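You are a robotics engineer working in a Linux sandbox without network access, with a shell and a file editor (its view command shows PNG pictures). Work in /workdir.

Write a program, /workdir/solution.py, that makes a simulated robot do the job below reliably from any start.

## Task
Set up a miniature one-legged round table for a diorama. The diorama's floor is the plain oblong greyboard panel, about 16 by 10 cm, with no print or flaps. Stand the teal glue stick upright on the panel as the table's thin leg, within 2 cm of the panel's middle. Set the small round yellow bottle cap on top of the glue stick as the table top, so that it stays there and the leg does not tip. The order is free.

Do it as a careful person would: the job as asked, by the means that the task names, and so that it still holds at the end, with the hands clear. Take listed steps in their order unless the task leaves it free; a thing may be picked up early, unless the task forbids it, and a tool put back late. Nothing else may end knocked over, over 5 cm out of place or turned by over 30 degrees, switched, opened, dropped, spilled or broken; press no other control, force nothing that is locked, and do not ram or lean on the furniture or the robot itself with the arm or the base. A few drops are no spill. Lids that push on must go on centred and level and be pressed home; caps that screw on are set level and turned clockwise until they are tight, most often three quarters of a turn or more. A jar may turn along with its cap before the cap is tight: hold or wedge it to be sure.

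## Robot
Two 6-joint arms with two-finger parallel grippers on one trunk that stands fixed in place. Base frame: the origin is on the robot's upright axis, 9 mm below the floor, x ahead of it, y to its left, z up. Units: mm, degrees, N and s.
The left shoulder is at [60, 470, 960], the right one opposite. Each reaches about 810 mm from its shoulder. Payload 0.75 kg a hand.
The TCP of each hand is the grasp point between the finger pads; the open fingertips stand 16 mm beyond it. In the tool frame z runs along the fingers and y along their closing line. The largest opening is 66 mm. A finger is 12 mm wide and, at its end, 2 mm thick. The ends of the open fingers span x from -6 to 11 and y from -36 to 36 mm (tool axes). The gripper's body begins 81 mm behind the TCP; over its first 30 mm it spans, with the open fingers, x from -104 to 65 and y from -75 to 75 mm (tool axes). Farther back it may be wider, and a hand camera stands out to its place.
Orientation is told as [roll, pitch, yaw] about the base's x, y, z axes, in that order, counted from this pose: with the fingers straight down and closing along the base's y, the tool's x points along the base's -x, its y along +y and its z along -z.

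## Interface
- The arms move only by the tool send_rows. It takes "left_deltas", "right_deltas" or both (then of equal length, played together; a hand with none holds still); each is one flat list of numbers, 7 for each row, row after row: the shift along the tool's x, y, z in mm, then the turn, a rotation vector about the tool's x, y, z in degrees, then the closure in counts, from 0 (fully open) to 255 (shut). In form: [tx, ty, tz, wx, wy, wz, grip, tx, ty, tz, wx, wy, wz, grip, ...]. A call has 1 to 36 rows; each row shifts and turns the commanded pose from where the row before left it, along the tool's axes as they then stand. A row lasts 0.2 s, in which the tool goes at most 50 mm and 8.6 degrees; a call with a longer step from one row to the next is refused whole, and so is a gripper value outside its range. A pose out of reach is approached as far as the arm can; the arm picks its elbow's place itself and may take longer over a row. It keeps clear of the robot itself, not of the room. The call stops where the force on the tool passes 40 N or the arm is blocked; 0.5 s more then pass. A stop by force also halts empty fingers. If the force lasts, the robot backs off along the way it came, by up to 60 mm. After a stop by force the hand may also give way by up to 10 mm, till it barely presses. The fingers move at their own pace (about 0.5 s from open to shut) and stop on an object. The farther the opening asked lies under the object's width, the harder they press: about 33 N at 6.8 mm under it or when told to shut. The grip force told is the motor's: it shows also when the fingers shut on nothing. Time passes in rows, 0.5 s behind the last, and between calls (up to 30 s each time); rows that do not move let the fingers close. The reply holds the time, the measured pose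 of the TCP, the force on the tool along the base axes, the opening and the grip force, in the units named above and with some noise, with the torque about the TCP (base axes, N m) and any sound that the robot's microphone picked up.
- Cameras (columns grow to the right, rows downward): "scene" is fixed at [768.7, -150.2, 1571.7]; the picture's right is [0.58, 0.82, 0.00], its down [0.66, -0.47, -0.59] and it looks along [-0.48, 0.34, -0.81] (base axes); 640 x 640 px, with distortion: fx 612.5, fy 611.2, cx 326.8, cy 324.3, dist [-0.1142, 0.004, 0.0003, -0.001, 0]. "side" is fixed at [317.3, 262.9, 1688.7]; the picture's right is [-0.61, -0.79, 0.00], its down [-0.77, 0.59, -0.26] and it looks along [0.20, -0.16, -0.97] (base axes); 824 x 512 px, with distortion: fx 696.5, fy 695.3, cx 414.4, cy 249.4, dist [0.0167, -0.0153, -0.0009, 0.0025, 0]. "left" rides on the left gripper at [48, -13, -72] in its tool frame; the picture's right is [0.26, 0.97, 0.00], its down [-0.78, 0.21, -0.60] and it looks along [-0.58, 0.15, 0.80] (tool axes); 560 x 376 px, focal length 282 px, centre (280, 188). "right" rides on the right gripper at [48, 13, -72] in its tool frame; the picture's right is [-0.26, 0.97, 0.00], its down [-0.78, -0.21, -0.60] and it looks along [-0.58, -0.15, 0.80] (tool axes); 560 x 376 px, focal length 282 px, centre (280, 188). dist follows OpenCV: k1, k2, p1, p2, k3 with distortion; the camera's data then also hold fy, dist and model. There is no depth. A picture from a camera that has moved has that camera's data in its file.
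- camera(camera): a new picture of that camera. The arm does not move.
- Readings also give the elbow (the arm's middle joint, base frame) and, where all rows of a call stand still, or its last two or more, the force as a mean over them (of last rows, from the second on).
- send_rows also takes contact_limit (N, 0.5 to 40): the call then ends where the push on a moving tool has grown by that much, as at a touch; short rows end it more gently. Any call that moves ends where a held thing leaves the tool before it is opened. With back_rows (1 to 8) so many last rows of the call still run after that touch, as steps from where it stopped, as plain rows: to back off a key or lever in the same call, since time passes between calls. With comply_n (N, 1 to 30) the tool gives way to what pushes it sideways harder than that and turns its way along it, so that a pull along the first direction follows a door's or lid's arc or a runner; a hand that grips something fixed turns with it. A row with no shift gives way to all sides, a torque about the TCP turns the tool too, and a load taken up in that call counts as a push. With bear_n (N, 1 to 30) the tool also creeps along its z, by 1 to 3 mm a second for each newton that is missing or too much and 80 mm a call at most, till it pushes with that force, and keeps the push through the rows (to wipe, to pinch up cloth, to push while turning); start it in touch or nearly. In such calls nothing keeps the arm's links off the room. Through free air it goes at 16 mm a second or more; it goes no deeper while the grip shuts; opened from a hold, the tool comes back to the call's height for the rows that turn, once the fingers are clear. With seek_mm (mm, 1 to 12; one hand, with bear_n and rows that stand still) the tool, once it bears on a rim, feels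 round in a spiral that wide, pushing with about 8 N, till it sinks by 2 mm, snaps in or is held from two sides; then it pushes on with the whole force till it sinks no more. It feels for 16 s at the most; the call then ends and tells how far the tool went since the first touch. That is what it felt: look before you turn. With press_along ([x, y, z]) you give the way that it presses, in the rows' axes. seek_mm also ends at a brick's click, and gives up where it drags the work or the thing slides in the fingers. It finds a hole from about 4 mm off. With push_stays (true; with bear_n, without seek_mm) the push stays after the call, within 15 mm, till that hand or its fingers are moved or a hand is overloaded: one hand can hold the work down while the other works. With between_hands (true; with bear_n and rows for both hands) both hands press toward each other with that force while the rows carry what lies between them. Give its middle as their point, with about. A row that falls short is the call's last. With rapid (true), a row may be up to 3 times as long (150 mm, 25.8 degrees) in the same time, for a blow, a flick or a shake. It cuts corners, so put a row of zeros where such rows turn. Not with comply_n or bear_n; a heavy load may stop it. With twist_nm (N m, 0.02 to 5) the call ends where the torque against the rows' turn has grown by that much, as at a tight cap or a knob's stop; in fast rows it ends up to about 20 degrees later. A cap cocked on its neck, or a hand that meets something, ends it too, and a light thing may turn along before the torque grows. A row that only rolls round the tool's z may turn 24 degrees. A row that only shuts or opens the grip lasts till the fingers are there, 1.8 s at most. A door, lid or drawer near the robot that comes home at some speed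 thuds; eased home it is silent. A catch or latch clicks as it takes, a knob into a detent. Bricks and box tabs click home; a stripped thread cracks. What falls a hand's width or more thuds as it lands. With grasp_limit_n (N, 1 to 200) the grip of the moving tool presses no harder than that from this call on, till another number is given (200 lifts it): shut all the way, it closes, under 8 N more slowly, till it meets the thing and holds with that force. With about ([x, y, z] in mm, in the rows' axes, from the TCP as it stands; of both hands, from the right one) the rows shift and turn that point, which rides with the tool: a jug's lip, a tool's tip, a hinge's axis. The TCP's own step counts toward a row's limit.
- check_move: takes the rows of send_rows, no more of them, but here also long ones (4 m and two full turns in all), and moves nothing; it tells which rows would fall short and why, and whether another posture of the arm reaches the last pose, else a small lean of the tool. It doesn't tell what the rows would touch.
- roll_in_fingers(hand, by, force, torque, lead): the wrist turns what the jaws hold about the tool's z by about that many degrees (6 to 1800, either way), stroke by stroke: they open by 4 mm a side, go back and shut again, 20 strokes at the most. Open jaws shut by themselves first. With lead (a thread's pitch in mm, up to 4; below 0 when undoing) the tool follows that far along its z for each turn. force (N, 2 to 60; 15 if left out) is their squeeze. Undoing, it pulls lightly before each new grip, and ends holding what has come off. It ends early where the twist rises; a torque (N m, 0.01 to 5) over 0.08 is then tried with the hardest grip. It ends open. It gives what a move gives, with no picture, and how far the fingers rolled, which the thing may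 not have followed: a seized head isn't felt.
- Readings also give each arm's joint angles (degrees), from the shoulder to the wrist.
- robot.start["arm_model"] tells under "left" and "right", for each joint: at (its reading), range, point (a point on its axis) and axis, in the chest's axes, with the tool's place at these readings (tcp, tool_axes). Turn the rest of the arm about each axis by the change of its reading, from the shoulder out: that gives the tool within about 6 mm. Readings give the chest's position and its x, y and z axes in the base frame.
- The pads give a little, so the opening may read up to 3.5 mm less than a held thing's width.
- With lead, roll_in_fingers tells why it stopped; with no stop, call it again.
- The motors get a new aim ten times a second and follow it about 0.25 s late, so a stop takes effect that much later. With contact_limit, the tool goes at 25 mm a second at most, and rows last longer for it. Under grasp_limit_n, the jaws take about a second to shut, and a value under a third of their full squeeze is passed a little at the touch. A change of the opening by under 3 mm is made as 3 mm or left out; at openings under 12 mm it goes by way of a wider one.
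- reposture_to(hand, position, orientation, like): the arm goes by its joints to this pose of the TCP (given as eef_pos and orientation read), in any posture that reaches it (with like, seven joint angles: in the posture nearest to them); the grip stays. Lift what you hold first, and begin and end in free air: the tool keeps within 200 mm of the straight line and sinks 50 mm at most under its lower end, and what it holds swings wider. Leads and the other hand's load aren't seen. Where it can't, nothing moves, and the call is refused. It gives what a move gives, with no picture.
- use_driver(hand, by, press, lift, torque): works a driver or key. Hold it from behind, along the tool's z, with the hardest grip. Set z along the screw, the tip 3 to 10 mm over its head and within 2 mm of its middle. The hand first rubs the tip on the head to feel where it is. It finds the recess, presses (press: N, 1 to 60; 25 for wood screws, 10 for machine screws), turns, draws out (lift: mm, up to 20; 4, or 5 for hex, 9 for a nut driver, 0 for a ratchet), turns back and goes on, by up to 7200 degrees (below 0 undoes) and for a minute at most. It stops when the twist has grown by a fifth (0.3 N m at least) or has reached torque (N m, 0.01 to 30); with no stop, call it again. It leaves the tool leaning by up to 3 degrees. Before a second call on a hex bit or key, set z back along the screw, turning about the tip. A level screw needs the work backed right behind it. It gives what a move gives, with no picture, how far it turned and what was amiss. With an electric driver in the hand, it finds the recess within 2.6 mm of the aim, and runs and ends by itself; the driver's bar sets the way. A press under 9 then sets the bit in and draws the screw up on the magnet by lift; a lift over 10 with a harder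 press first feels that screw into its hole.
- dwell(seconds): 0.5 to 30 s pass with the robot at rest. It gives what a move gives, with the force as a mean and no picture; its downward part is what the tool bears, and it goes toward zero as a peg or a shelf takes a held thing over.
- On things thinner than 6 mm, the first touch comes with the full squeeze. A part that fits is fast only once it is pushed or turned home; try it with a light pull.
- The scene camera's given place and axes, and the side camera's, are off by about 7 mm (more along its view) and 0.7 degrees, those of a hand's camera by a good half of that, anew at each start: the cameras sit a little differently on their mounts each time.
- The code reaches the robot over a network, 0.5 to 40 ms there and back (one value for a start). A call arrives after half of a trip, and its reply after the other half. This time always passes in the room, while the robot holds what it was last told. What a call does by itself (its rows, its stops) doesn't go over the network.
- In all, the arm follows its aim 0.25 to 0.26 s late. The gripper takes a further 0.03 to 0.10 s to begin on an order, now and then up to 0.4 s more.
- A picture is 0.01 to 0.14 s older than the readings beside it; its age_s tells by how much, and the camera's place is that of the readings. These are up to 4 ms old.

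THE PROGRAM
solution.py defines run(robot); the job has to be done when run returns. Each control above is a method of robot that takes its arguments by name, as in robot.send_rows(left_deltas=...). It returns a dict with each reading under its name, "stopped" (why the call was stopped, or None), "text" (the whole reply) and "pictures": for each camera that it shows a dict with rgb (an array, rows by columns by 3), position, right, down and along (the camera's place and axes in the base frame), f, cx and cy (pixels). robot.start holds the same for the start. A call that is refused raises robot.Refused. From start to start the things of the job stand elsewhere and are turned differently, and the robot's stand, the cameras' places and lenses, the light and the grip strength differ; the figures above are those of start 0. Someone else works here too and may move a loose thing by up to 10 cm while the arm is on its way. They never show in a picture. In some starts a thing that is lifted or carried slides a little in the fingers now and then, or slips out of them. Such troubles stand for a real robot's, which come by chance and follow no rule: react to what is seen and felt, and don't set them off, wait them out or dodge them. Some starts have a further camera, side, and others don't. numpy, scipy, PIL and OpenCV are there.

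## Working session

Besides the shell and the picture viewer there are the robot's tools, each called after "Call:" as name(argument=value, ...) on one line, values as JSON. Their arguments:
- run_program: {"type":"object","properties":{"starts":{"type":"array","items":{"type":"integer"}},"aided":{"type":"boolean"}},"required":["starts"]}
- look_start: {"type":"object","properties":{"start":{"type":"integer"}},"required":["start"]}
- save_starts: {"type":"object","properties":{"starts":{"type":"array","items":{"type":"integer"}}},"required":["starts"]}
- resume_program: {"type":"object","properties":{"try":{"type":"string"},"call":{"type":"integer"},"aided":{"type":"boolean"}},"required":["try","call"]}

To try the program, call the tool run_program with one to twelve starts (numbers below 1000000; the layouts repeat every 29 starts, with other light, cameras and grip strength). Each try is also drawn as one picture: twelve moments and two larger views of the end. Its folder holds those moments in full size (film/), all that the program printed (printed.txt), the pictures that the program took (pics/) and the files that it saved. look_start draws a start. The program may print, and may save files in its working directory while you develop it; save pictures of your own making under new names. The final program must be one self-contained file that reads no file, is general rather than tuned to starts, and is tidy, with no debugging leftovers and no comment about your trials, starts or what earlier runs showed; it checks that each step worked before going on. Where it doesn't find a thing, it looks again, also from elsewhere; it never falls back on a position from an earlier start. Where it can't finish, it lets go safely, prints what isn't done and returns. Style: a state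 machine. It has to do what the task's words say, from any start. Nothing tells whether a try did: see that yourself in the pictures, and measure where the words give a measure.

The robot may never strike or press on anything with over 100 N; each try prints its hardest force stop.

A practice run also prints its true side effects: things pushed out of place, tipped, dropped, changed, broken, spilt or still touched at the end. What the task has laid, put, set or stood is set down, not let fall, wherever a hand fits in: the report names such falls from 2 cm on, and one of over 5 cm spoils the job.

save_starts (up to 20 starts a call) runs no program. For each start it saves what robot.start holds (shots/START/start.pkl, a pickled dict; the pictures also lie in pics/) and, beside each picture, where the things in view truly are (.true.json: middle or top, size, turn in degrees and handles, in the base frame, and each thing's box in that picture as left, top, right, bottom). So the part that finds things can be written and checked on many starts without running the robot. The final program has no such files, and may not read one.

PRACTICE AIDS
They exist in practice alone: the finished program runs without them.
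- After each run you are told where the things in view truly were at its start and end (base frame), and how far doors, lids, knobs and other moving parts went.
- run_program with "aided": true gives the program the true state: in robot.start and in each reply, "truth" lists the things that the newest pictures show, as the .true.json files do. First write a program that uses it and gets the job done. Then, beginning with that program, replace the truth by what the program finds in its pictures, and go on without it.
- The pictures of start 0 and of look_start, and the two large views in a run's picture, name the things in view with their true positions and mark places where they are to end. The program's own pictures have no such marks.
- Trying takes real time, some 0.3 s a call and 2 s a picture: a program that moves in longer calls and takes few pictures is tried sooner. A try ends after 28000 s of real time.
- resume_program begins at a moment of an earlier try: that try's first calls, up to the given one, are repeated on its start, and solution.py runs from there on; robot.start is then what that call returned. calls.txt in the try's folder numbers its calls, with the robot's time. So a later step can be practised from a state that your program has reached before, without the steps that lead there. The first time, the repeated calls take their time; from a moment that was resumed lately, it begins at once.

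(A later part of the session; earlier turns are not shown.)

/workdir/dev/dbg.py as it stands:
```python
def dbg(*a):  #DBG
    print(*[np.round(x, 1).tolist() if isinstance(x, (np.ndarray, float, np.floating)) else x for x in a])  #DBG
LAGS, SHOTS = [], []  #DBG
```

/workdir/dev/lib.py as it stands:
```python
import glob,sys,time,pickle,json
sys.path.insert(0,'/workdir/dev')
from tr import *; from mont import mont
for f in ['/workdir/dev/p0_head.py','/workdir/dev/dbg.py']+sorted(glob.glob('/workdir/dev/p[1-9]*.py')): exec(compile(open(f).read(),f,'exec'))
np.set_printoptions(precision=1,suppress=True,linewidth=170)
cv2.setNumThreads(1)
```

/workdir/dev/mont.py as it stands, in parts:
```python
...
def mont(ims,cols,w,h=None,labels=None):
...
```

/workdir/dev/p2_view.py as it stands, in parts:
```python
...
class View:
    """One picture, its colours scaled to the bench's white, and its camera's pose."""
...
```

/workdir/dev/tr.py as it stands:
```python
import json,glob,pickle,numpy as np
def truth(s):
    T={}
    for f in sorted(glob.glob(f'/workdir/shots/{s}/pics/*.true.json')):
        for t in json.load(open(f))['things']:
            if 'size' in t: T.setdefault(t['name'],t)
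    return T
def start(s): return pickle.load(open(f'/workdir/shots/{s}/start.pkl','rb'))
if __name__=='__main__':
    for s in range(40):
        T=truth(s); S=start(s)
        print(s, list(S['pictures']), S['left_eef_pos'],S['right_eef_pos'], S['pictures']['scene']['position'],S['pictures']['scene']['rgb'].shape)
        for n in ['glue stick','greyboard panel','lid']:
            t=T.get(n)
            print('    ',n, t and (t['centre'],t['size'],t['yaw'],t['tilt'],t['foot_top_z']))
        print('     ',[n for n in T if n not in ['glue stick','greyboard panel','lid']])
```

Call:
run_program(starts=[58,59,60,61,62,63,64,65,66,67], aided=true)

```text
start 58: the program ran to its end; ended at 11 s after 8 calls; force stops 0; side effects: none; picture: runs/008_start58/film.png
truly, at the start (base frame, mm): glue stick middle [519.0, 312.0, 856.0], turned -166.0 degrees; greyboard panel middle [508.0, 151.0, 810.0], turned 129.0 degrees; lid middle [516.0, -33.0, 815.0], turned 91.0 degrees; water bottle middle [442.0, 574.0, 915.0], turned 19.0 degrees; lot stamp middle [566.0, 419.0, 846.0], turned -179.0 degrees; blank wall middle [642.0, -125.0, 809.0], turned to 0.0 degrees (shut 0.0, open 90.0); blank wall middle [666.0, 316.0, 814.0], turned to 0.0 degrees (shut 0.0, open 90.0); blank wall middle [664.0, 315.0, 812.0], turned to 0.0 degrees (shut 0.0, open 90.0); blank wall middle [664.0, 310.0, 811.0], turned to 0.0 degrees (shut 0.0, open 90.0); blank wall middle [663.0, 310.0, 809.0], turned to 0.0 degrees (shut 0.0, open 90.0); blank wall middle [713.0, -64.0, 809.0], turned to 0.0 degrees (shut 0.0, open 90.0); tape roll middle [731.0, 81.0, 881.0], turned to 0.0 degrees (shut 0.0, open 360.0); grey card tray middle [693.0, 520.0, 826.0],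 turned 101.0 degrees; greyboard blank middle [708.0, -130.0, 809.0], turned 85.0 degrees; blank wall middle [717.0, 387.0, 811.0], turned to -0.0 degrees (shut 0.0, open 90.0); blank wall middle [721.0, 392.0, 814.0], turned to -0.0 degrees (shut 0.0, open 90.0)
truly, at the end (base frame, mm): glue stick middle [519.0, 312.0, 856.0], turned -166.0 degrees; greyboard panel middle [508.0, 151.0, 810.0], turned 129.0 degrees; lid middle [516.0, -33.0, 815.0], turned 91.0 degrees; water bottle middle [442.0, 574.0, 915.0], turned 19.0 degrees; lot stamp middle [566.0, 419.0, 846.0], turned -179.0 degrees; grey cord middle [564.0, -386.0, 811.0]
truly, parts that move: blank wall turns from 0 (shut) to 90 (open) degrees: 0 at the start, 0 to 0 on the way, 0 at the end; blank wall turns from 0 (shut) to 90 (open) degrees: 0 at the start, 0 to 0 on the way, 0 at the end; blank wall turns from 0 (shut) to 90 (open) degrees: 0 at the start, 0 to 0 on the way, 0 at the end; blank wall turns from 0 (shut) to 90 (open) degrees: 0 at the start, 0 to 0 on the way, 0 at the end; blank wall turns from 0 (shut) to 90 (open) degrees: 0 at the start, 0 to 0 on the way, 0 at the end; blank wall turns from 0 (shut) to 90 (open) degrees: 0 at the start, 0 to 0 on the way, 0 at the end; tape roll turns from 0 (shut) to 360 (open) degrees: 0 at the start, 0 to 0 on the way, 0 at the end; blank wall turns from 0 (shut) to 90 (open) degrees: -0 at the start, -0 to -0 on the way, -0 at the end
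view scene False [] 800.0  0.1
   mount left [0.1, -0.8, 5.0] 0.4
view left True [(0, 203, 240)] 814.7 [0.6, 0.4, -2.0, -1.5, 1.9, 3.9] 0.4
   mount right [-0.7, 2.6, 3.0] 0.3
view right True [(0, 248, 266), (1, 5, 9)] 810.7 [-1.1, 1.1, -2.9, 1.3, 4.0, -0.6] 0.4
view side True [(0, 471, 555), (1, 279, 366), (2, 245, 304)] 811.5  1.6
   move left [290.0, 320.0, 1110.0] miss [-2.3, 1.1, 8.3] [-0.8, -1.1, -0.2] F 14.9 q [-31.0, -16.0, 96.0, -3.0, 81.0, 11.0]
   move right [290.0, -320.0, 1110.0] miss [0.1, -0.1, 7.0] [0.7, -1.5, 0.1] F 15.0 q [31.0, -17.0, 99.0, 3.0, 78.0, -14.0]
view scene True [] 811.5  0.1
   mount left [-8.3, -18.6, -33.7] 50.4
view left True [(3, 410, 513), (4, 365, 425), (1, 211, 273)] 811.6 [0.8, -0.2, -0.9, -1.7, 1.3, 4.2] 1.0
   mount right [-6.6, 27.1, -50.8] 56.2
view right True [(3, 250, 319), (2, 299, 333), (4, 281, 301)] 812.1 [-2.6, 1.0, -1.7, 2.1, 3.0, -2.1] 0.9
view side True [] 812.1  0.1

start 59: the program ran to its end; ended at 11 s after 8 calls; force stops 0; side effects: none; picture: runs/008_start59/film.png
truly, at the start (base frame, mm): glue stick middle [433.0, 195.0, 842.0], turned 51.0 degrees; greyboard panel middle [482.0, 45.0, 796.0], turned -104.0 degrees; lid middle [367.0, -168.0, 801.0], turned 85.0 degrees; lot stamp middle [469.0, 275.0, 832.0], turned 175.0 degrees; water bottle middle [535.0, 369.0, 901.0], turned 132.0 degrees; blank wall middle [634.0, -125.0, 795.0], turned to 0.0 degrees (shut 0.0, open 90.0); greyboard blank middle [699.0, -138.0, 795.0], turned 79.0 degrees; blank wall middle [686.0, -203.0, 795.0], turned to 0.0 degrees (shut 0.0, open 90.0); blank wall middle [712.0, -74.0, 795.0], turned to 0.0 degrees (shut 0.0, open 90.0); grey cord middle [450.0, -430.0, 796.0]; tape roll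 middle [747.0, 69.0, 867.0], turned to 0.0 degrees (shut 0.0, open 360.0)
truly, at the end (base frame, mm): glue stick middle [433.0, 195.0, 842.0], turned 51.0 degrees; greyboard panel middle [482.0, 45.0, 796.0], turned -104.0 degrees; lid middle [367.0, -168.0, 801.0], turned 85.0 degrees; water bottle middle [535.0, 369.0, 901.0], turned 132.0 degrees; lot stamp middle [469.0, 275.0, 832.0], turned 175.0 degrees; grey cord middle [450.0, -430.0, 796.0]; long lilac cover middle [481.0, -658.0, 947.0], turned 127.0 degrees; long lilac cover middle [482.0, -663.0, 956.0], turned 127.0 degrees; long lilac cover middle [480.0, -663.0, 954.0], turned 128.0 degrees; long lilac cover middle [484.0, -666.0, 963.0], turned 127.0 degrees; long lilac cover middle [485.0, -664.0, 959.0], turned 127.0 degrees; long lilac cover middle [481.0, -658.0, 942.0], turned 127.0 degrees; long lilac cover middle [481.0, -657.0, 939.0], turned 127.0 degrees; long lilac cover middle [480.0, -653.0, 930.0], turned 127.0 degrees; long lilac cover middle [481.0, -656.0, 935.0], turned 127.0 degrees; long lilac cover middle [479.0, -651.0, 923.0], turned 127.0 degrees
truly, parts that move: blank wall turns from 0 (shut) to 90 (open) degrees: 0 at the start, 0 to 0 on the way, 0 at the end; blank wall turns from 0 (shut) to 90 (open) degrees: 0 at the start, 0 to 0 on the way, 0 at the end; blank wall turns from 0 (shut) to 90 (open) degrees: 0 at the start, 0 to 0 on the way, 0 at the end; tape roll turns from 0 (shut) to 360 (open) degrees: 0 at the start, 0 to 0 on the way, 0 at the end; blank wall turns from 0 (shut) to 90 (open) degrees: 0 at the start, 0 to 0 on the way, 0 at the end
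view scene False [] 800.0  0.1
   mount left [-5.1, 1.9, 1.4] 0.1
view left True [(0, 57, 75)] 793.1 [2.2, 0.0, 0.3, -4.1, 2.8, -0.2] 0.3
   mount right [-7.5, -1.6, 2.5] 0.2
view right True [(0, 299, 331)] 796.3 [0.9, -1.6, 2.5, 0.2, -1.4, 1.6] 0.5
view side True [(0, 368, 437), (2, 215, 246), (1, 96, 163)] 798.5  1.3
   move left [290.0, 320.0, 1110.0] miss [-2.1, 0.5, 9.0] [-0.7, -1.4, -0.1] F 15.0 q [-32.0, -17.0, 97.0, -0.0, 79.0, 15.0]
   move right [290.0, -320.0, 1110.0] miss [-0.2, -0.2, 9.7] [0.8, -1.8, 0.6] F 14.7 q [29.0, -15.0, 94.0, 4.0, 83.0, -17.0]
view scene True [] 798.5  0.1
   mount left [-4.9, -35.7, -80.3] 61.6
view left True [(1, 111, 141), (0, 111, 152), (3, 110, 148)] 798.1 [2.7, 0.8, -0.8, -4.8, 2.9, 0.0] 0.9
   mount right [-15.8, 4.9, -15.0] 28.9
view right True [(4, 412, 458), (3, 261, 309), (2, 310, 353)] 798.6 [1.3, -1.1, 0.3, -0.4, 0.5, 2.0] 1.0
view side True [] 798.6  0.1

start 60: the program ran to its end; ended at 11 s after 8 calls; force stops 0; side effects: none; picture: runs/008_start60/film.png
truly, at the start (base frame, mm): glue stick middle [473.0, 64.0, 853.0], turned -87.0 degrees; greyboard panel middle [485.0, -80.0, 807.0], turned 47.0 degrees; lid middle [554.0, -273.0, 812.0], turned 84.0 degrees; grey cord middle [550.0, -388.0, 808.0]; blank wall middle [690.0, -175.0, 806.0], turned to 0.0 degrees (shut 0.0, open 90.0)
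truly, at the end (base frame, mm): glue stick middle [473.0, 64.0, 853.0], turned -87.0 degrees; greyboard panel middle [485.0, -80.0, 807.0], turned 47.0 degrees; lid middle [554.0, -273.0, 812.0], turned 84.0 degrees; grey cord middle [550.0, -388.0, 808.0]; water bottle middle [666.0, 268.0, 912.0], turned 45.0 degrees
truly, parts that move: blank wall turns from 0 (shut) to 90 (open) degrees: 0 at the start, 0 to 0 on the way, 0 at the end
view scene False [] 800.0  0.2
   mount left [-8.5, -1.1, -556.7] 272.3
view left True [(0, 157, 161)] 804.8 [-0.2, 0.6, -0.2, 1.9, 2.1, -1.1] 0.5
   mount right [-4.5, 1.6, 6.5] 0.3
view right True [(0, 240, 322), (1, 33, 39)] 804.5 [0.3, -0.6, 0.1, -1.4, -0.2, 0.7] 0.9
view side True [(0, 434, 505), (2, 330, 378), (1, 317, 338)] 806.3  1.6
   move left [290.0, 320.0, 1110.0] miss [-3.6, 0.4, 6.9] [-0.9, -1.3, -0.4] F 14.6 q [-30.0, -17.0, 96.0, -6.0, 80.0, 16.0]
   move right [290.0, -320.0, 1110.0] miss [-0.7, -0.2, 8.6] [0.7, -1.4, 0.4] F 13.4 q [29.0, -16.0, 96.0, 6.0, 83.0, -17.0]
view scene True [] 806.3  0.1
   mount left [81.0, -306.4, -534.9] 361.4
view left True [(3, 335, 356), (1, 259, 272), (0, 190, 203)] 806.3 [0.7, 1.0, 0.0, 2.1, 1.1, 0.3] 0.8
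   mount right [-1.9, 49.8, -86.5] 72.6
view right True [(0, 356, 442), (2, 247, 312), (3, 328, 386)] 806.5 [0.7, -0.2, -0.3, -1.1, -0.5, 1.5] 1.1
view side True [] 806.5  0.1

start 61: the program ran to its end; ended at 12 s after 8 calls; force stops 0; side effects: none; picture: runs/008_start61/film.png
truly, at the start (base frame, mm): glue stick middle [610.0, 80.0, 846.0], turned -67.0 degrees; greyboard panel middle [429.0, -76.0, 801.0], turned 58.0 degrees; lid middle [535.0, -267.0, 806.0], turned 89.0 degrees; grey cord middle [559.0, -366.0, 802.0]; blank wall middle [662.0, -139.0, 801.0], turned to 0.0 degrees (shut 0.0, open 90.0); blank wall middle [720.0, -213.0, 801.0], turned to 0.0 degrees (shut 0.0, open 90.0); greyboard blank middle [728.0, -148.0, 801.0], turned 83.0 degrees; blank wall middle [736.0, -82.0, 801.0], turned to 0.0 degrees (shut 0.0, open 90.0)
truly, at the end (base frame, mm): glue stick middle [610.0, 80.0, 846.0], turned -67.0 degrees; greyboard panel middle [429.0, -76.0, 801.0], turned 58.0 degrees; lid middle [535.0, -267.0, 806.0], turned 89.0 degrees; water bottle middle [592.0, 312.0, 906.0], turned -144.0 degrees; grey cord middle [559.0, -366.0, 802.0]; lot stamp middle [605.0, 182.0, 837.0], turned 179.0 degrees
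truly, parts that move: blank wall turns from 0 (shut) to 90 (open) degrees: 0 at the start, 0 to 0 on the way, 0 at the end; blank wall turns from 0 (shut) to 90 (open) degrees: 0 at the start, 0 to 0 on the way, 0 at the end; blank wall turns from 0 (shut) to 90 (open) degrees: 0 at the start, 0 to 0 on the way, 0 at the end; blank wall turns from 0 (shut) to 90 (open) degrees: 0 at the start, 0 to 0 on the way, 0 at the end
view scene False [] 800.0  0.2
   mount left [177.2, 331.9, -531.9] 112.2
view left True [(0, 87, 92)] 806.0 [0.7, -0.1, 0.0, -1.1, 0.8, -0.7] 0.5
   mount right [0.5, -1.6, -0.6] 1.0
view right True [(0, 326, 386)] 802.9 [-0.9, -1.2, 0.4, 1.9, 0.6, -4.1] 0.7
view side True [(0, 634, 722), (2, 365, 442), (1, 62, 62)] 801.5  2.1
   move left [290.0, 320.0, 1110.0] miss [-0.4, 0.2, 2.8] [-0.3, -0.4, 0.6] F 9.2 q [-30.0, -16.0, 96.0, -3.0, 82.0, 15.0]
   move right [290.0, -320.0, 1110.0] miss [-2.0, -0.1, 8.4] [0.8, -1.5, 0.2] F 14.2 q [31.0, -15.0, 95.0, 2.0, 82.0, -11.0]
view scene True [] 801.5  0.1
   mount left [1.8, -51.9, -101.9] 81.1
view left True [(3, 404, 418), (0, 353, 374)] 801.6 [0.0, 0.7, 0.1, -0.9, -0.2, -1.4] 0.8
   mount right [-1.3, 30.9, -72.5] 65.0
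view right True [(3, 432, 512), (4, 337, 421), (2, 286, 336)] 801.8 [-1.5, -0.9, 0.3, 2.1, 0.4, -4.7] 1.1
view side True [] 801.8  0.1

start 62: the program ran to its end; ended at 11 s after 8 calls; force stops 0; side effects: none; picture: runs/008_start62/film.png
truly, at the start (base frame, mm): glue stick middle [426.0, 151.0, 815.0], turned 63.0 degrees; greyboard panel middle [551.0, 79.0, 804.0], turned 78.0 degrees; lid middle [502.0, -196.0, 810.0], turned 93.0 degrees; lot stamp middle [540.0, 256.0, 841.0], turned -177.0 degrees; blank wall middle [620.0, -60.0, 804.0], turned to 0.0 degrees (shut 0.0, open 90.0)
truly, at the end (base frame, mm): glue stick middle [426.0, 151.0, 815.0], turned 63.0 degrees; greyboard panel middle [551.0, 79.0, 804.0], turned 78.0 degrees; lid middle [502.0, -196.0, 810.0], turned 93.0 degrees; water bottle middle [503.0, 489.0, 910.0], turned 20.0 degrees; lot stamp middle [540.0, 256.0, 841.0], turned -177.0 degrees; grey cord middle [528.0, -360.0, 805.0]; long lilac cover middle [548.0, -618.0, 982.0], turned 135.0 degrees; long lilac cover middle [544.0, -610.0, 955.0], turned 135.0 degrees; long lilac cover middle [544.0, -614.0, 962.0], turned 136.0 degrees; long lilac cover middle [546.0, -614.0, 965.0], turned 135.0 degrees; long lilac cover middle [549.0, -617.0, 977.0], turned 135.0 degrees; long lilac cover middle [548.0, -617.0, 972.0], turned 135.0 degrees; long lilac cover middle [550.0, -619.0, 979.0], turned 135.0 degrees; long lilac cover middle [551.0, -620.0, 984.0], turned 135.0 degrees; long lilac cover middle [544.0, -608.0, 948.0], turned 135.0 degrees; long lilac cover middle [544.0, -609.0, 950.0], turned 135.0 degrees
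truly, parts that move: blank wall turns from 0 (shut) to 90 (open) degrees: 0 at the start, 0 to 0 on the way, 0 at the end
view scene False [] 800.0  0.1
   mount left [-5.3, 0.7, 0.7] 0.6
view left True [(0, 214, 297)] 800.9 [-0.5, -0.7, 1.6, 0.5, -3.1, 2.7] 0.4
   mount right [-6.8, 0.8, 5.2] 0.3
view right True [(0, 299, 359), (1, 185, 204)] 801.5 [-0.1, 0.0, 0.2, 0.9, -0.5, -0.3] 0.7
view side True [(0, 503, 572), (1, 378, 455), (2, 362, 405)] 802.7  1.7
   move left [290.0, 320.0, 1110.0] miss [-2.6, 0.5, 7.1] [-0.9, -1.7, -0.2] F 11.3 q [-29.0, -15.0, 94.0, -5.0, 85.0, 13.0]
   move right [290.0, -320.0, 1110.0] miss [0.2, 0.1, 6.0] [0.8, -1.4, 0.2] F 15.0 q [30.0, -16.0, 96.0, 4.0, 82.0, -15.0]
view scene True [] 802.7  0.1
   mount left [-15.9, -2.0, -8.1] 28.2
view left True [(3, 315, 388), (0, 210, 278), (1, 195, 234)] 802.9 [-0.4, -1.2, 1.3, -0.2, -2.7, 2.8] 1.0
   mount right [-15.5, 11.0, -15.3] 32.7
view right True [(0, 316, 397), (2, 327, 376), (3, 277, 320)] 802.5 [0.7, -0.3, 0.7, 0.8, -1.1, 0.5] 1.0
view side True [] 802.5  0.1

start 63: the program ran to its end; ended at 12 s after 8 calls; force stops 0; side effects: none; picture: runs/008_start63/film.png
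truly, at the start (base frame, mm): glue stick middle [436.0, 98.0, 820.0], turned 60.0 degrees; greyboard panel middle [569.0, 17.0, 810.0], turned 50.0 degrees; lid middle [402.0, -197.0, 815.0], turned 86.0 degrees; blank wall middle [660.0, -148.0, 809.0], turned to 0.0 degrees (shut 0.0, open 90.0); lot stamp middle [493.0, 248.0, 846.0], turned 176.0 degrees; grey cord middle [602.0, -426.0, 811.0]; blank wall middle [713.0, -224.0, 809.0], turned to 0.0 degrees (shut 0.0, open 90.0); greyboard blank middle [725.0, -159.0, 809.0], turned 80.0 degrees; blank wall middle [736.0, -94.0, 809.0], turned to 0.0 degrees (shut 0.0, open 90.0); tape dispenser middle [743.0, -336.0, 856.0], turned 2.0 degrees; water bottle middle [460.0, 459.0, 915.0], turned 170.0 degrees; blank wall middle [790.0, -170.0, 809.0], turned to 0.0 degrees (shut 0.0, open 90.0)
truly, at the end (base frame, mm): glue stick middle [436.0, 98.0, 820.0], turned 60.0 degrees; greyboard panel middle [569.0, 17.0, 810.0], turned 50.0 degrees; lid middle [402.0, -197.0, 815.0], turned 86.0 degrees; water bottle middle [460.0, 459.0, 915.0], turned 170.0 degrees; lot stamp middle [493.0, 248.0, 846.0], turned 176.0 degrees
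truly, parts that move: blank wall turns from 0 (shut) to 90 (open) degrees: 0 at the start, 0 to 0 on the way, 0 at the end; blank wall turns from 0 (shut) to 90 (open) degrees: 0 at the start, 0 to 0 on the way, 0 at the end; blank wall turns from 0 (shut) to 90 (open) degrees: 0 at the start, 0 to 0 on the way, 0 at the end; blank wall turns from 0 (shut) to 90 (open) degrees: 0 at the start, 0 to 0 on the way, 0 at the end; blank wall turns from 0 (shut) to 90 (open) degrees: 0 at the start, 0 to 0 on the way, 0 at the end
view scene False [] 800.0  0.1
   mount left [-10.0, -2.2, -556.4] 272.8
view left True [(0, 293, 352)] 801.9 [0.6, 0.9, -0.6, -2.8, 1.0, 4.2] 0.5
   mount right [-4.2, -1.0, 3.8] 0.2
view right True [(0, 322, 377), (1, 115, 128)] 809.1 [-0.6, -1.7, 2.0, 2.1, -0.4, -2.4] 0.6
view side True [(0, 448, 526), (1, 306, 388), (2, 205, 207)] 810.4  1.6
   move left [290.0, 320.0, 1110.0] miss [-2.5, -0.2, 8.3] [-0.7, -1.1, -0.2] F 13.3 q [-32.0, -15.0, 95.0, -2.0, 81.0, 10.0]
   move right [290.0, -320.0, 1110.0] miss [-1.2, -1.3, 8.9] [0.7, -1.8, 0.2] F 14.7 q [30.0, -15.0, 95.0, 2.0, 82.0, -13.0]
view scene True [] 810.4  0.1
   mount left [19.7, -97.4, -196.4] 131.2
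view left True [(3, 382, 433), (0, 300, 356), (1, 279, 338)] 810.2 [2.5, 0.8, -0.1, -3.6, 0.9, 6.1] 1.1
   mount right [-8.4, 20.9, -45.5] 48.8
view right True [(0, 400, 490), (2, 262, 277), (3, 290, 329)] 810.5 [-0.6, -1.1, 0.3, 2.1, 0.5, -2.4] 2.0
view side True [] 810.5  0.2

start 64: the program ran to its end; ended at 11 s after 8 calls; force stops 0; side effects: none; picture: runs/008_start64/film.png
truly, at the start (base frame, mm): glue stick middle [389.0, 298.0, 846.0], turned -80.0 degrees; greyboard panel middle [504.0, 157.0, 802.0], turned 147.0 degrees; lid middle [504.0, -56.0, 808.0], turned 89.0 degrees; water bottle middle [429.0, 473.0, 908.0], turned 36.0 degrees; lot stamp middle [573.0, 393.0, 839.0], turned 179.0 degrees; blank wall middle [669.0, 333.0, 807.0], turned to 0.0 degrees (shut 0.0, open 90.0); blank wall middle [668.0, 332.0, 805.0], turned to 0.0 degrees (shut 0.0, open 90.0); blank wall middle [668.0, 327.0, 804.0], turned to 0.0 degrees (shut 0.0, open 90.0); blank wall middle [666.0, 327.0, 802.0], turned to 0.0 degrees (shut 0.0, open 90.0); blank wall middle [627.0, -106.0, 802.0], turned to 0.0 degrees (shut 0.0, open 90.0)
truly, at the end (base frame, mm): glue stick middle [389.0, 298.0, 846.0], turned -80.0 degrees; greyboard panel middle [504.0, 157.0, 802.0], turned 147.0 degrees; lid middle [504.0, -56.0, 808.0], turned 89.0 degrees; water bottle middle [429.0, 473.0, 908.0], turned 36.0 degrees; lot stamp middle [573.0, 393.0, 839.0], turned 179.0 degrees; grey cord middle [566.0, -389.0, 803.0]; long lilac cover middle [516.0, -658.0, 980.0], turned 131.0 degrees; long lilac cover middle [513.0, -649.0, 953.0], turned 131.0 degrees; long lilac cover middle [517.0, -657.0, 975.0], turned 131.0 degrees; long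 lilac cover middle [512.0, -654.0, 961.0], turned 132.0 degrees; long lilac cover middle [514.0, -654.0, 963.0], turned 131.0 degrees; long lilac cover middle [516.0, -656.0, 970.0], turned 131.0 degrees; long lilac cover middle [519.0, -660.0, 982.0], turned 131.0 degrees; long lilac cover middle [518.0, -659.0, 977.0], turned 131.0 degrees; long lilac cover middle [512.0, -648.0, 946.0], turned 131.0 degrees; long lilac cover middle [512.0, -649.0, 949.0], turned 131.0 degrees
truly, parts that move: blank wall turns from 0 (shut) to 90 (open) degrees: 0 at the start, 0 to 0 on the way, 0 at the end; blank wall turns from 0 (shut) to 90 (open) degrees: 0 at the start, 0 to 0 on the way, 0 at the end; blank wall turns from 0 (shut) to 90 (open) degrees: 0 at the start, 0 to 0 on the way, 0 at the end; blank wall turns from 0 (shut) to 90 (open) degrees: 0 at the start, 0 to 0 on the way, 0 at the end; blank wall turns from 0 (shut) to 90 (open) degrees: 0 at the start, 0 to 0 on the way, 0 at the end; blank wall turns from 0 (shut) to 90 (open) degrees: 0 at the start, 0 to 0 on the way, 0 at the end
view scene False [] 800.0  0.1
   mount left [4.2, -4.7, -1.8] 0.2
view left True [(0, 161, 176)] 792.3 [-0.2, 0.1, 0.3, 2.1, -0.9, -0.2] 0.3
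   mount right [-3.2, 0.6, 0.0] 0.9
view right True [(0, 373, 402), (1, 22, 24)] 795.0 [0.6, -1.9, 3.9, -2.4, -2.6, 1.6] 0.6
view side True [(0, 458, 532), (2, 315, 342), (1, 188, 222)] 799.2  1.2
   move left [290.0, 320.0, 1110.0] miss [-1.2, 0.5, 8.1] [-0.8, -1.4, -0.1] F 14.2 q [-29.0, -15.0, 95.0, -6.0, 83.0, 16.0]
   move right [290.0, -320.0, 1110.0] miss [1.8, -0.7, 4.5] [0.6, -1.2, 0.2] F 14.4 q [29.0, -14.0, 92.0, 7.0, 84.0, -18.0]
view scene True [] 799.2  0.1
   mount left [-8.0, -17.8, -33.8] 51.3
view left True [(3, 326, 368), (0, 402, 420), (1, 242, 294)] 799.2 [-1.5, -0.5, 0.3, 2.3, -0.3, -1.1] 1.0
   mount right [-14.4, 7.0, -17.6] 33.7
view right True [(4, 485, 570), (3, 341, 368), (2, 280, 316)] 799.7 [0.7, -0.5, 0.3, -2.5, 0.2, 1.8] 1.1
view side True [] 799.7  0.1

start 65: the program ran to its end; ended at 10 s after 8 calls; force stops 0; side effects: none; picture: runs/008_start65/film.png
truly, at the start (base frame, mm): glue stick middle [546.0, 243.0, 811.0], turned -99.0 degrees; greyboard panel middle [462.0, 69.0, 799.0], turned 178.0 degrees; lid middle [569.0, -48.0, 805.0], turned 92.0 degrees; grey cord middle [610.0, -338.0, 800.0]; blank wall middle [693.0, -34.0, 799.0], turned to 0.0 degrees (shut 0.0, open 90.0); blank wall middle [754.0, -105.0, 799.0], turned to 0.0 degrees (shut 0.0, open 90.0); greyboard blank middle [759.0, -39.0, 799.0], turned 86.0 degrees; tape dispenser middle [795.0, -214.0, 845.0], turned 8.0 degrees; blank wall middle [764.0, 27.0, 799.0], turned to 0.0 degrees (shut 0.0, open 90.0)
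truly, at the end (base frame, mm): glue stick middle [546.0, 243.0, 811.0], turned -99.0 degrees; greyboard panel middle [462.0, 69.0, 799.0], turned 178.0 degrees; lid middle [569.0, -48.0, 805.0], turned 92.0 degrees; water bottle middle [583.0, 484.0, 905.0], turned -5.0 degrees; long lilac cover middle [608.0, -590.0, 977.0], turned 134.0 degrees; long lilac cover middle [604.0, -586.0, 957.0], turned 134.0 degrees; long lilac cover middle [604.0, -581.0, 950.0], turned 134.0 degrees; long lilac cover middle [606.0, -586.0, 960.0], turned 134.0 degrees; long lilac cover middle [609.0, -589.0, 972.0], turned 134.0 degrees; long lilac cover middle [608.0, -588.0, 967.0], turned 134.0 degrees; long lilac cover middle [604.0, -581.0, 945.0], turned 134.0 degrees; long lilac cover middle [604.0, -580.0, 943.0], turned 134.0 degrees; long lilac cover middle [604.0, -583.0, 948.0], turned 134.0 degrees; long lilac cover middle [610.0, -591.0, 974.0], turned 133.0 degrees; long lilac cover middle [605.0, -586.0, 955.0], turned 134.0 degrees; long lilac cover middle [611.0, -592.0, 979.0], turned 134.0 degrees
truly, parts that move: blank wall turns from 0 (shut) to 90 (open) degrees: 0 at the start, 0 to 0 on the way, 0 at the end; blank wall turns from 0 (shut) to 90 (open) degrees: 0 at the start, 0 to 0 on the way, 0 at the end; blank wall turns from 0 (shut) to 90 (open) degrees: 0 at the start, 0 to 0 on the way, 0 at the end; blank wall turns from 0 (shut) to 90 (open) degrees: 0 at the start, 0 to 0 on the way, 0 at the end
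view scene False [] 800.0  0.1
   mount left [2.3, 0.7, 2.5] 1.1
view left True [(0, 201, 227)] 810.0 [-1.0, -1.1, 0.8, 2.7, -1.7, -0.7] 0.3
   mount right [-1.2, -4.3, 1.2] 0.1
view right True [(0, 200, 281), (1, 65, 74)] 804.4 [1.1, 2.5, -4.8, -2.0, 4.2, -0.4] 0.5
view side True [(0, 300, 339), (1, 367, 397), (2, 94, 107)] 802.2  1.0
   move left [290.0, 320.0, 1110.0] miss [-2.6, -0.3, 7.6] [-0.9, -1.6, -0.3] F 12.8 q [-28.0, -16.0, 96.0, -7.0, 84.0, 17.0]
   move right [290.0, -320.0, 1110.0] miss [-1.1, -3.0, 8.8] [0.8, -1.4, 0.5] F 12.9 q [29.0, -18.0, 99.0, 7.0, 79.0, -15.0]
view scene True [] 802.2  0.1
   mount left [13.4, -63.6, -132.2] 106.4
view left True [(3, 361, 405), (1, 244, 274), (0, 268, 296)] 802.3 [-2.6, -1.0, 0.2, 3.4, -1.9, -2.3] 1.0
   mount right [36.1, -167.7, -562.7] 183.8
view right True [(4, 353, 450), (2, 217, 241), (3, 159, 174)] 801.3 [1.5, 1.4, -1.6, -2.5, 1.7, 0.1] 0.9
view side True [] 801.3  0.1

start 66: the simulator could not run this start; take another

start 67: the program ran to its end; ended at 11 s after 8 calls; force stops 0; side effects: none; picture: runs/008_start67/film.png
truly, at the start (base frame, mm): glue stick middle [483.0, 226.0, 810.0], turned -177.0 degrees; greyboard panel middle [437.0, 56.0, 798.0], turned -21.0 degrees; lid middle [518.0, -107.0, 804.0], turned 85.0 degrees; blank wall middle [638.0, -154.0, 798.0], turned to 0.0 degrees (shut 0.0, open 90.0); grey cord middle [499.0, -442.0, 799.0]; greyboard blank middle [703.0, -167.0, 798.0], turned 79.0 degrees; blank wall middle [690.0, -232.0, 798.0], turned to 0.0 degrees (shut 0.0, open 90.0); water bottle middle [472.0, 456.0, 904.0], turned 168.0 degrees; blank wall middle [716.0, -102.0, 798.0], turned to 0.0 degrees (shut 0.0, open 90.0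)
truly, at the end (base frame, mm): glue stick middle [483.0, 226.0, 810.0], turned -177.0 degrees; greyboard panel middle [437.0, 56.0, 798.0], turned -21.0 degrees; lid middle [518.0, -107.0, 804.0], turned 85.0 degrees; water bottle middle [472.0, 456.0, 904.0], turned 168.0 degrees; grey cord middle [499.0, -442.0, 799.0]; lot stamp middle [620.0, 335.0, 835.0], turned 175.0 degrees; long lilac cover middle [479.0, -674.0, 906.0], turned 127.0 degrees
truly, parts that move: blank wall turns from 0 (shut) to 90 (open) degrees: 0 at the start, 0 to 0 on the way, 0 at the end; blank wall turns from 0 (shut) to 90 (open) degrees: 0 at the start, 0 to 0 on the way, 0 at the end; blank wall turns from 0 (shut) to 90 (open) degrees: 0 at the start, 0 to 0 on the way, 0 at the end; blank wall turns from 0 (shut) to 90 (open) degrees: 0 at the start, 0 to 0 on the way, 0 at the end
view scene False [] 800.0  0.1
   mount left [173.9, 341.9, -535.2] 96.1
view left True [(0, 220, 234)] 801.2 [-0.6, 0.1, -0.8, 2.8, 2.3, -2.4] 0.4
   mount right [3.7, 5.1, -7.5] 0.5
view right True [(0, 203, 220), (1, 64, 74)] 798.3 [0.6, -0.4, -0.2, -0.9, -0.2, 1.7] 0.5
view side True [(0, 353, 395), (1, 319, 374), (2, 222, 272)] 797.7  2.4
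   move left [290.0, 320.0, 1110.0] miss [-0.7, 0.3, 7.1] [-0.9, -1.5, -0.3] F 13.3 q [-29.0, -17.0, 97.0, -7.0, 80.0, 18.0]
   move right [290.0, -320.0, 1110.0] miss [0.9, -3.1, 5.5] [0.4, -1.6, 0.3] F 16.6 q [29.0, -16.0, 96.0, 5.0, 82.0, -18.0]
view scene True [] 797.7  0.1
   mount left [3.8, -51.5, -116.8] 82.9
view left True [(3, 395, 439), (0, 286, 312), (1, 319, 339)] 797.4 [-0.5, 0.6, -0.8, 2.5, 1.2, -2.6] 1.1
   mount right [-9.5, 13.5, -30.2] 44.2
view right True [(3, 325, 385), (2, 273, 317), (0, 244, 253)] 797.9 [0.8, -0.5, -0.4, -1.4, 0.2, 2.2] 1.0
view side True [] 797.9  0.1
```

```bash
cd /workdir && ls runs/008_start59/pics | head -20; export OMP_NUM_THREADS=1; cat >> dev/lib.py <<'E'
def load(run):
    L=pickle.load(open(glob.glob(f'/workdir/runs/{run}/log.pkl')[-1],'rb')); V=[]
    for n,p,pose,tied,t in L['shots']:
        v=View(n,p); v.pose,v.tied,v.truth,v.raw=pose,tied,t,p['rgb']; V.append(v)
    return L,V
E
cd dev; python - <<'E'
from lib import *
ims=[]
for s in (59,63,64):
    L,V=load(f'008_start{s}'); ims+=[v.raw[...,::-1] for v in V[4:]]
cv2.imwrite('../v/a.png',mont(ims,4,480,340))
print(V[5].truth[:1])
E
```

```text
000_left.json
000_left.png
000_right.json
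000_right.png
000_scene.json
000_scene.png
000_side.json
000_side.png
006_scene.json
006_scene.png
007_left.json
007_left.png
008_right.json
008_right.png
009_side.json
009_side.png
[{'name': 'glue stick', 'centre': [389.0, 298.0, 846.0], 'size': [25.0, 24.0, 90.0], 'yaw': -80.0, 'tilt': 0, 'foot_top_z': [801.0, 891.0]}]
```

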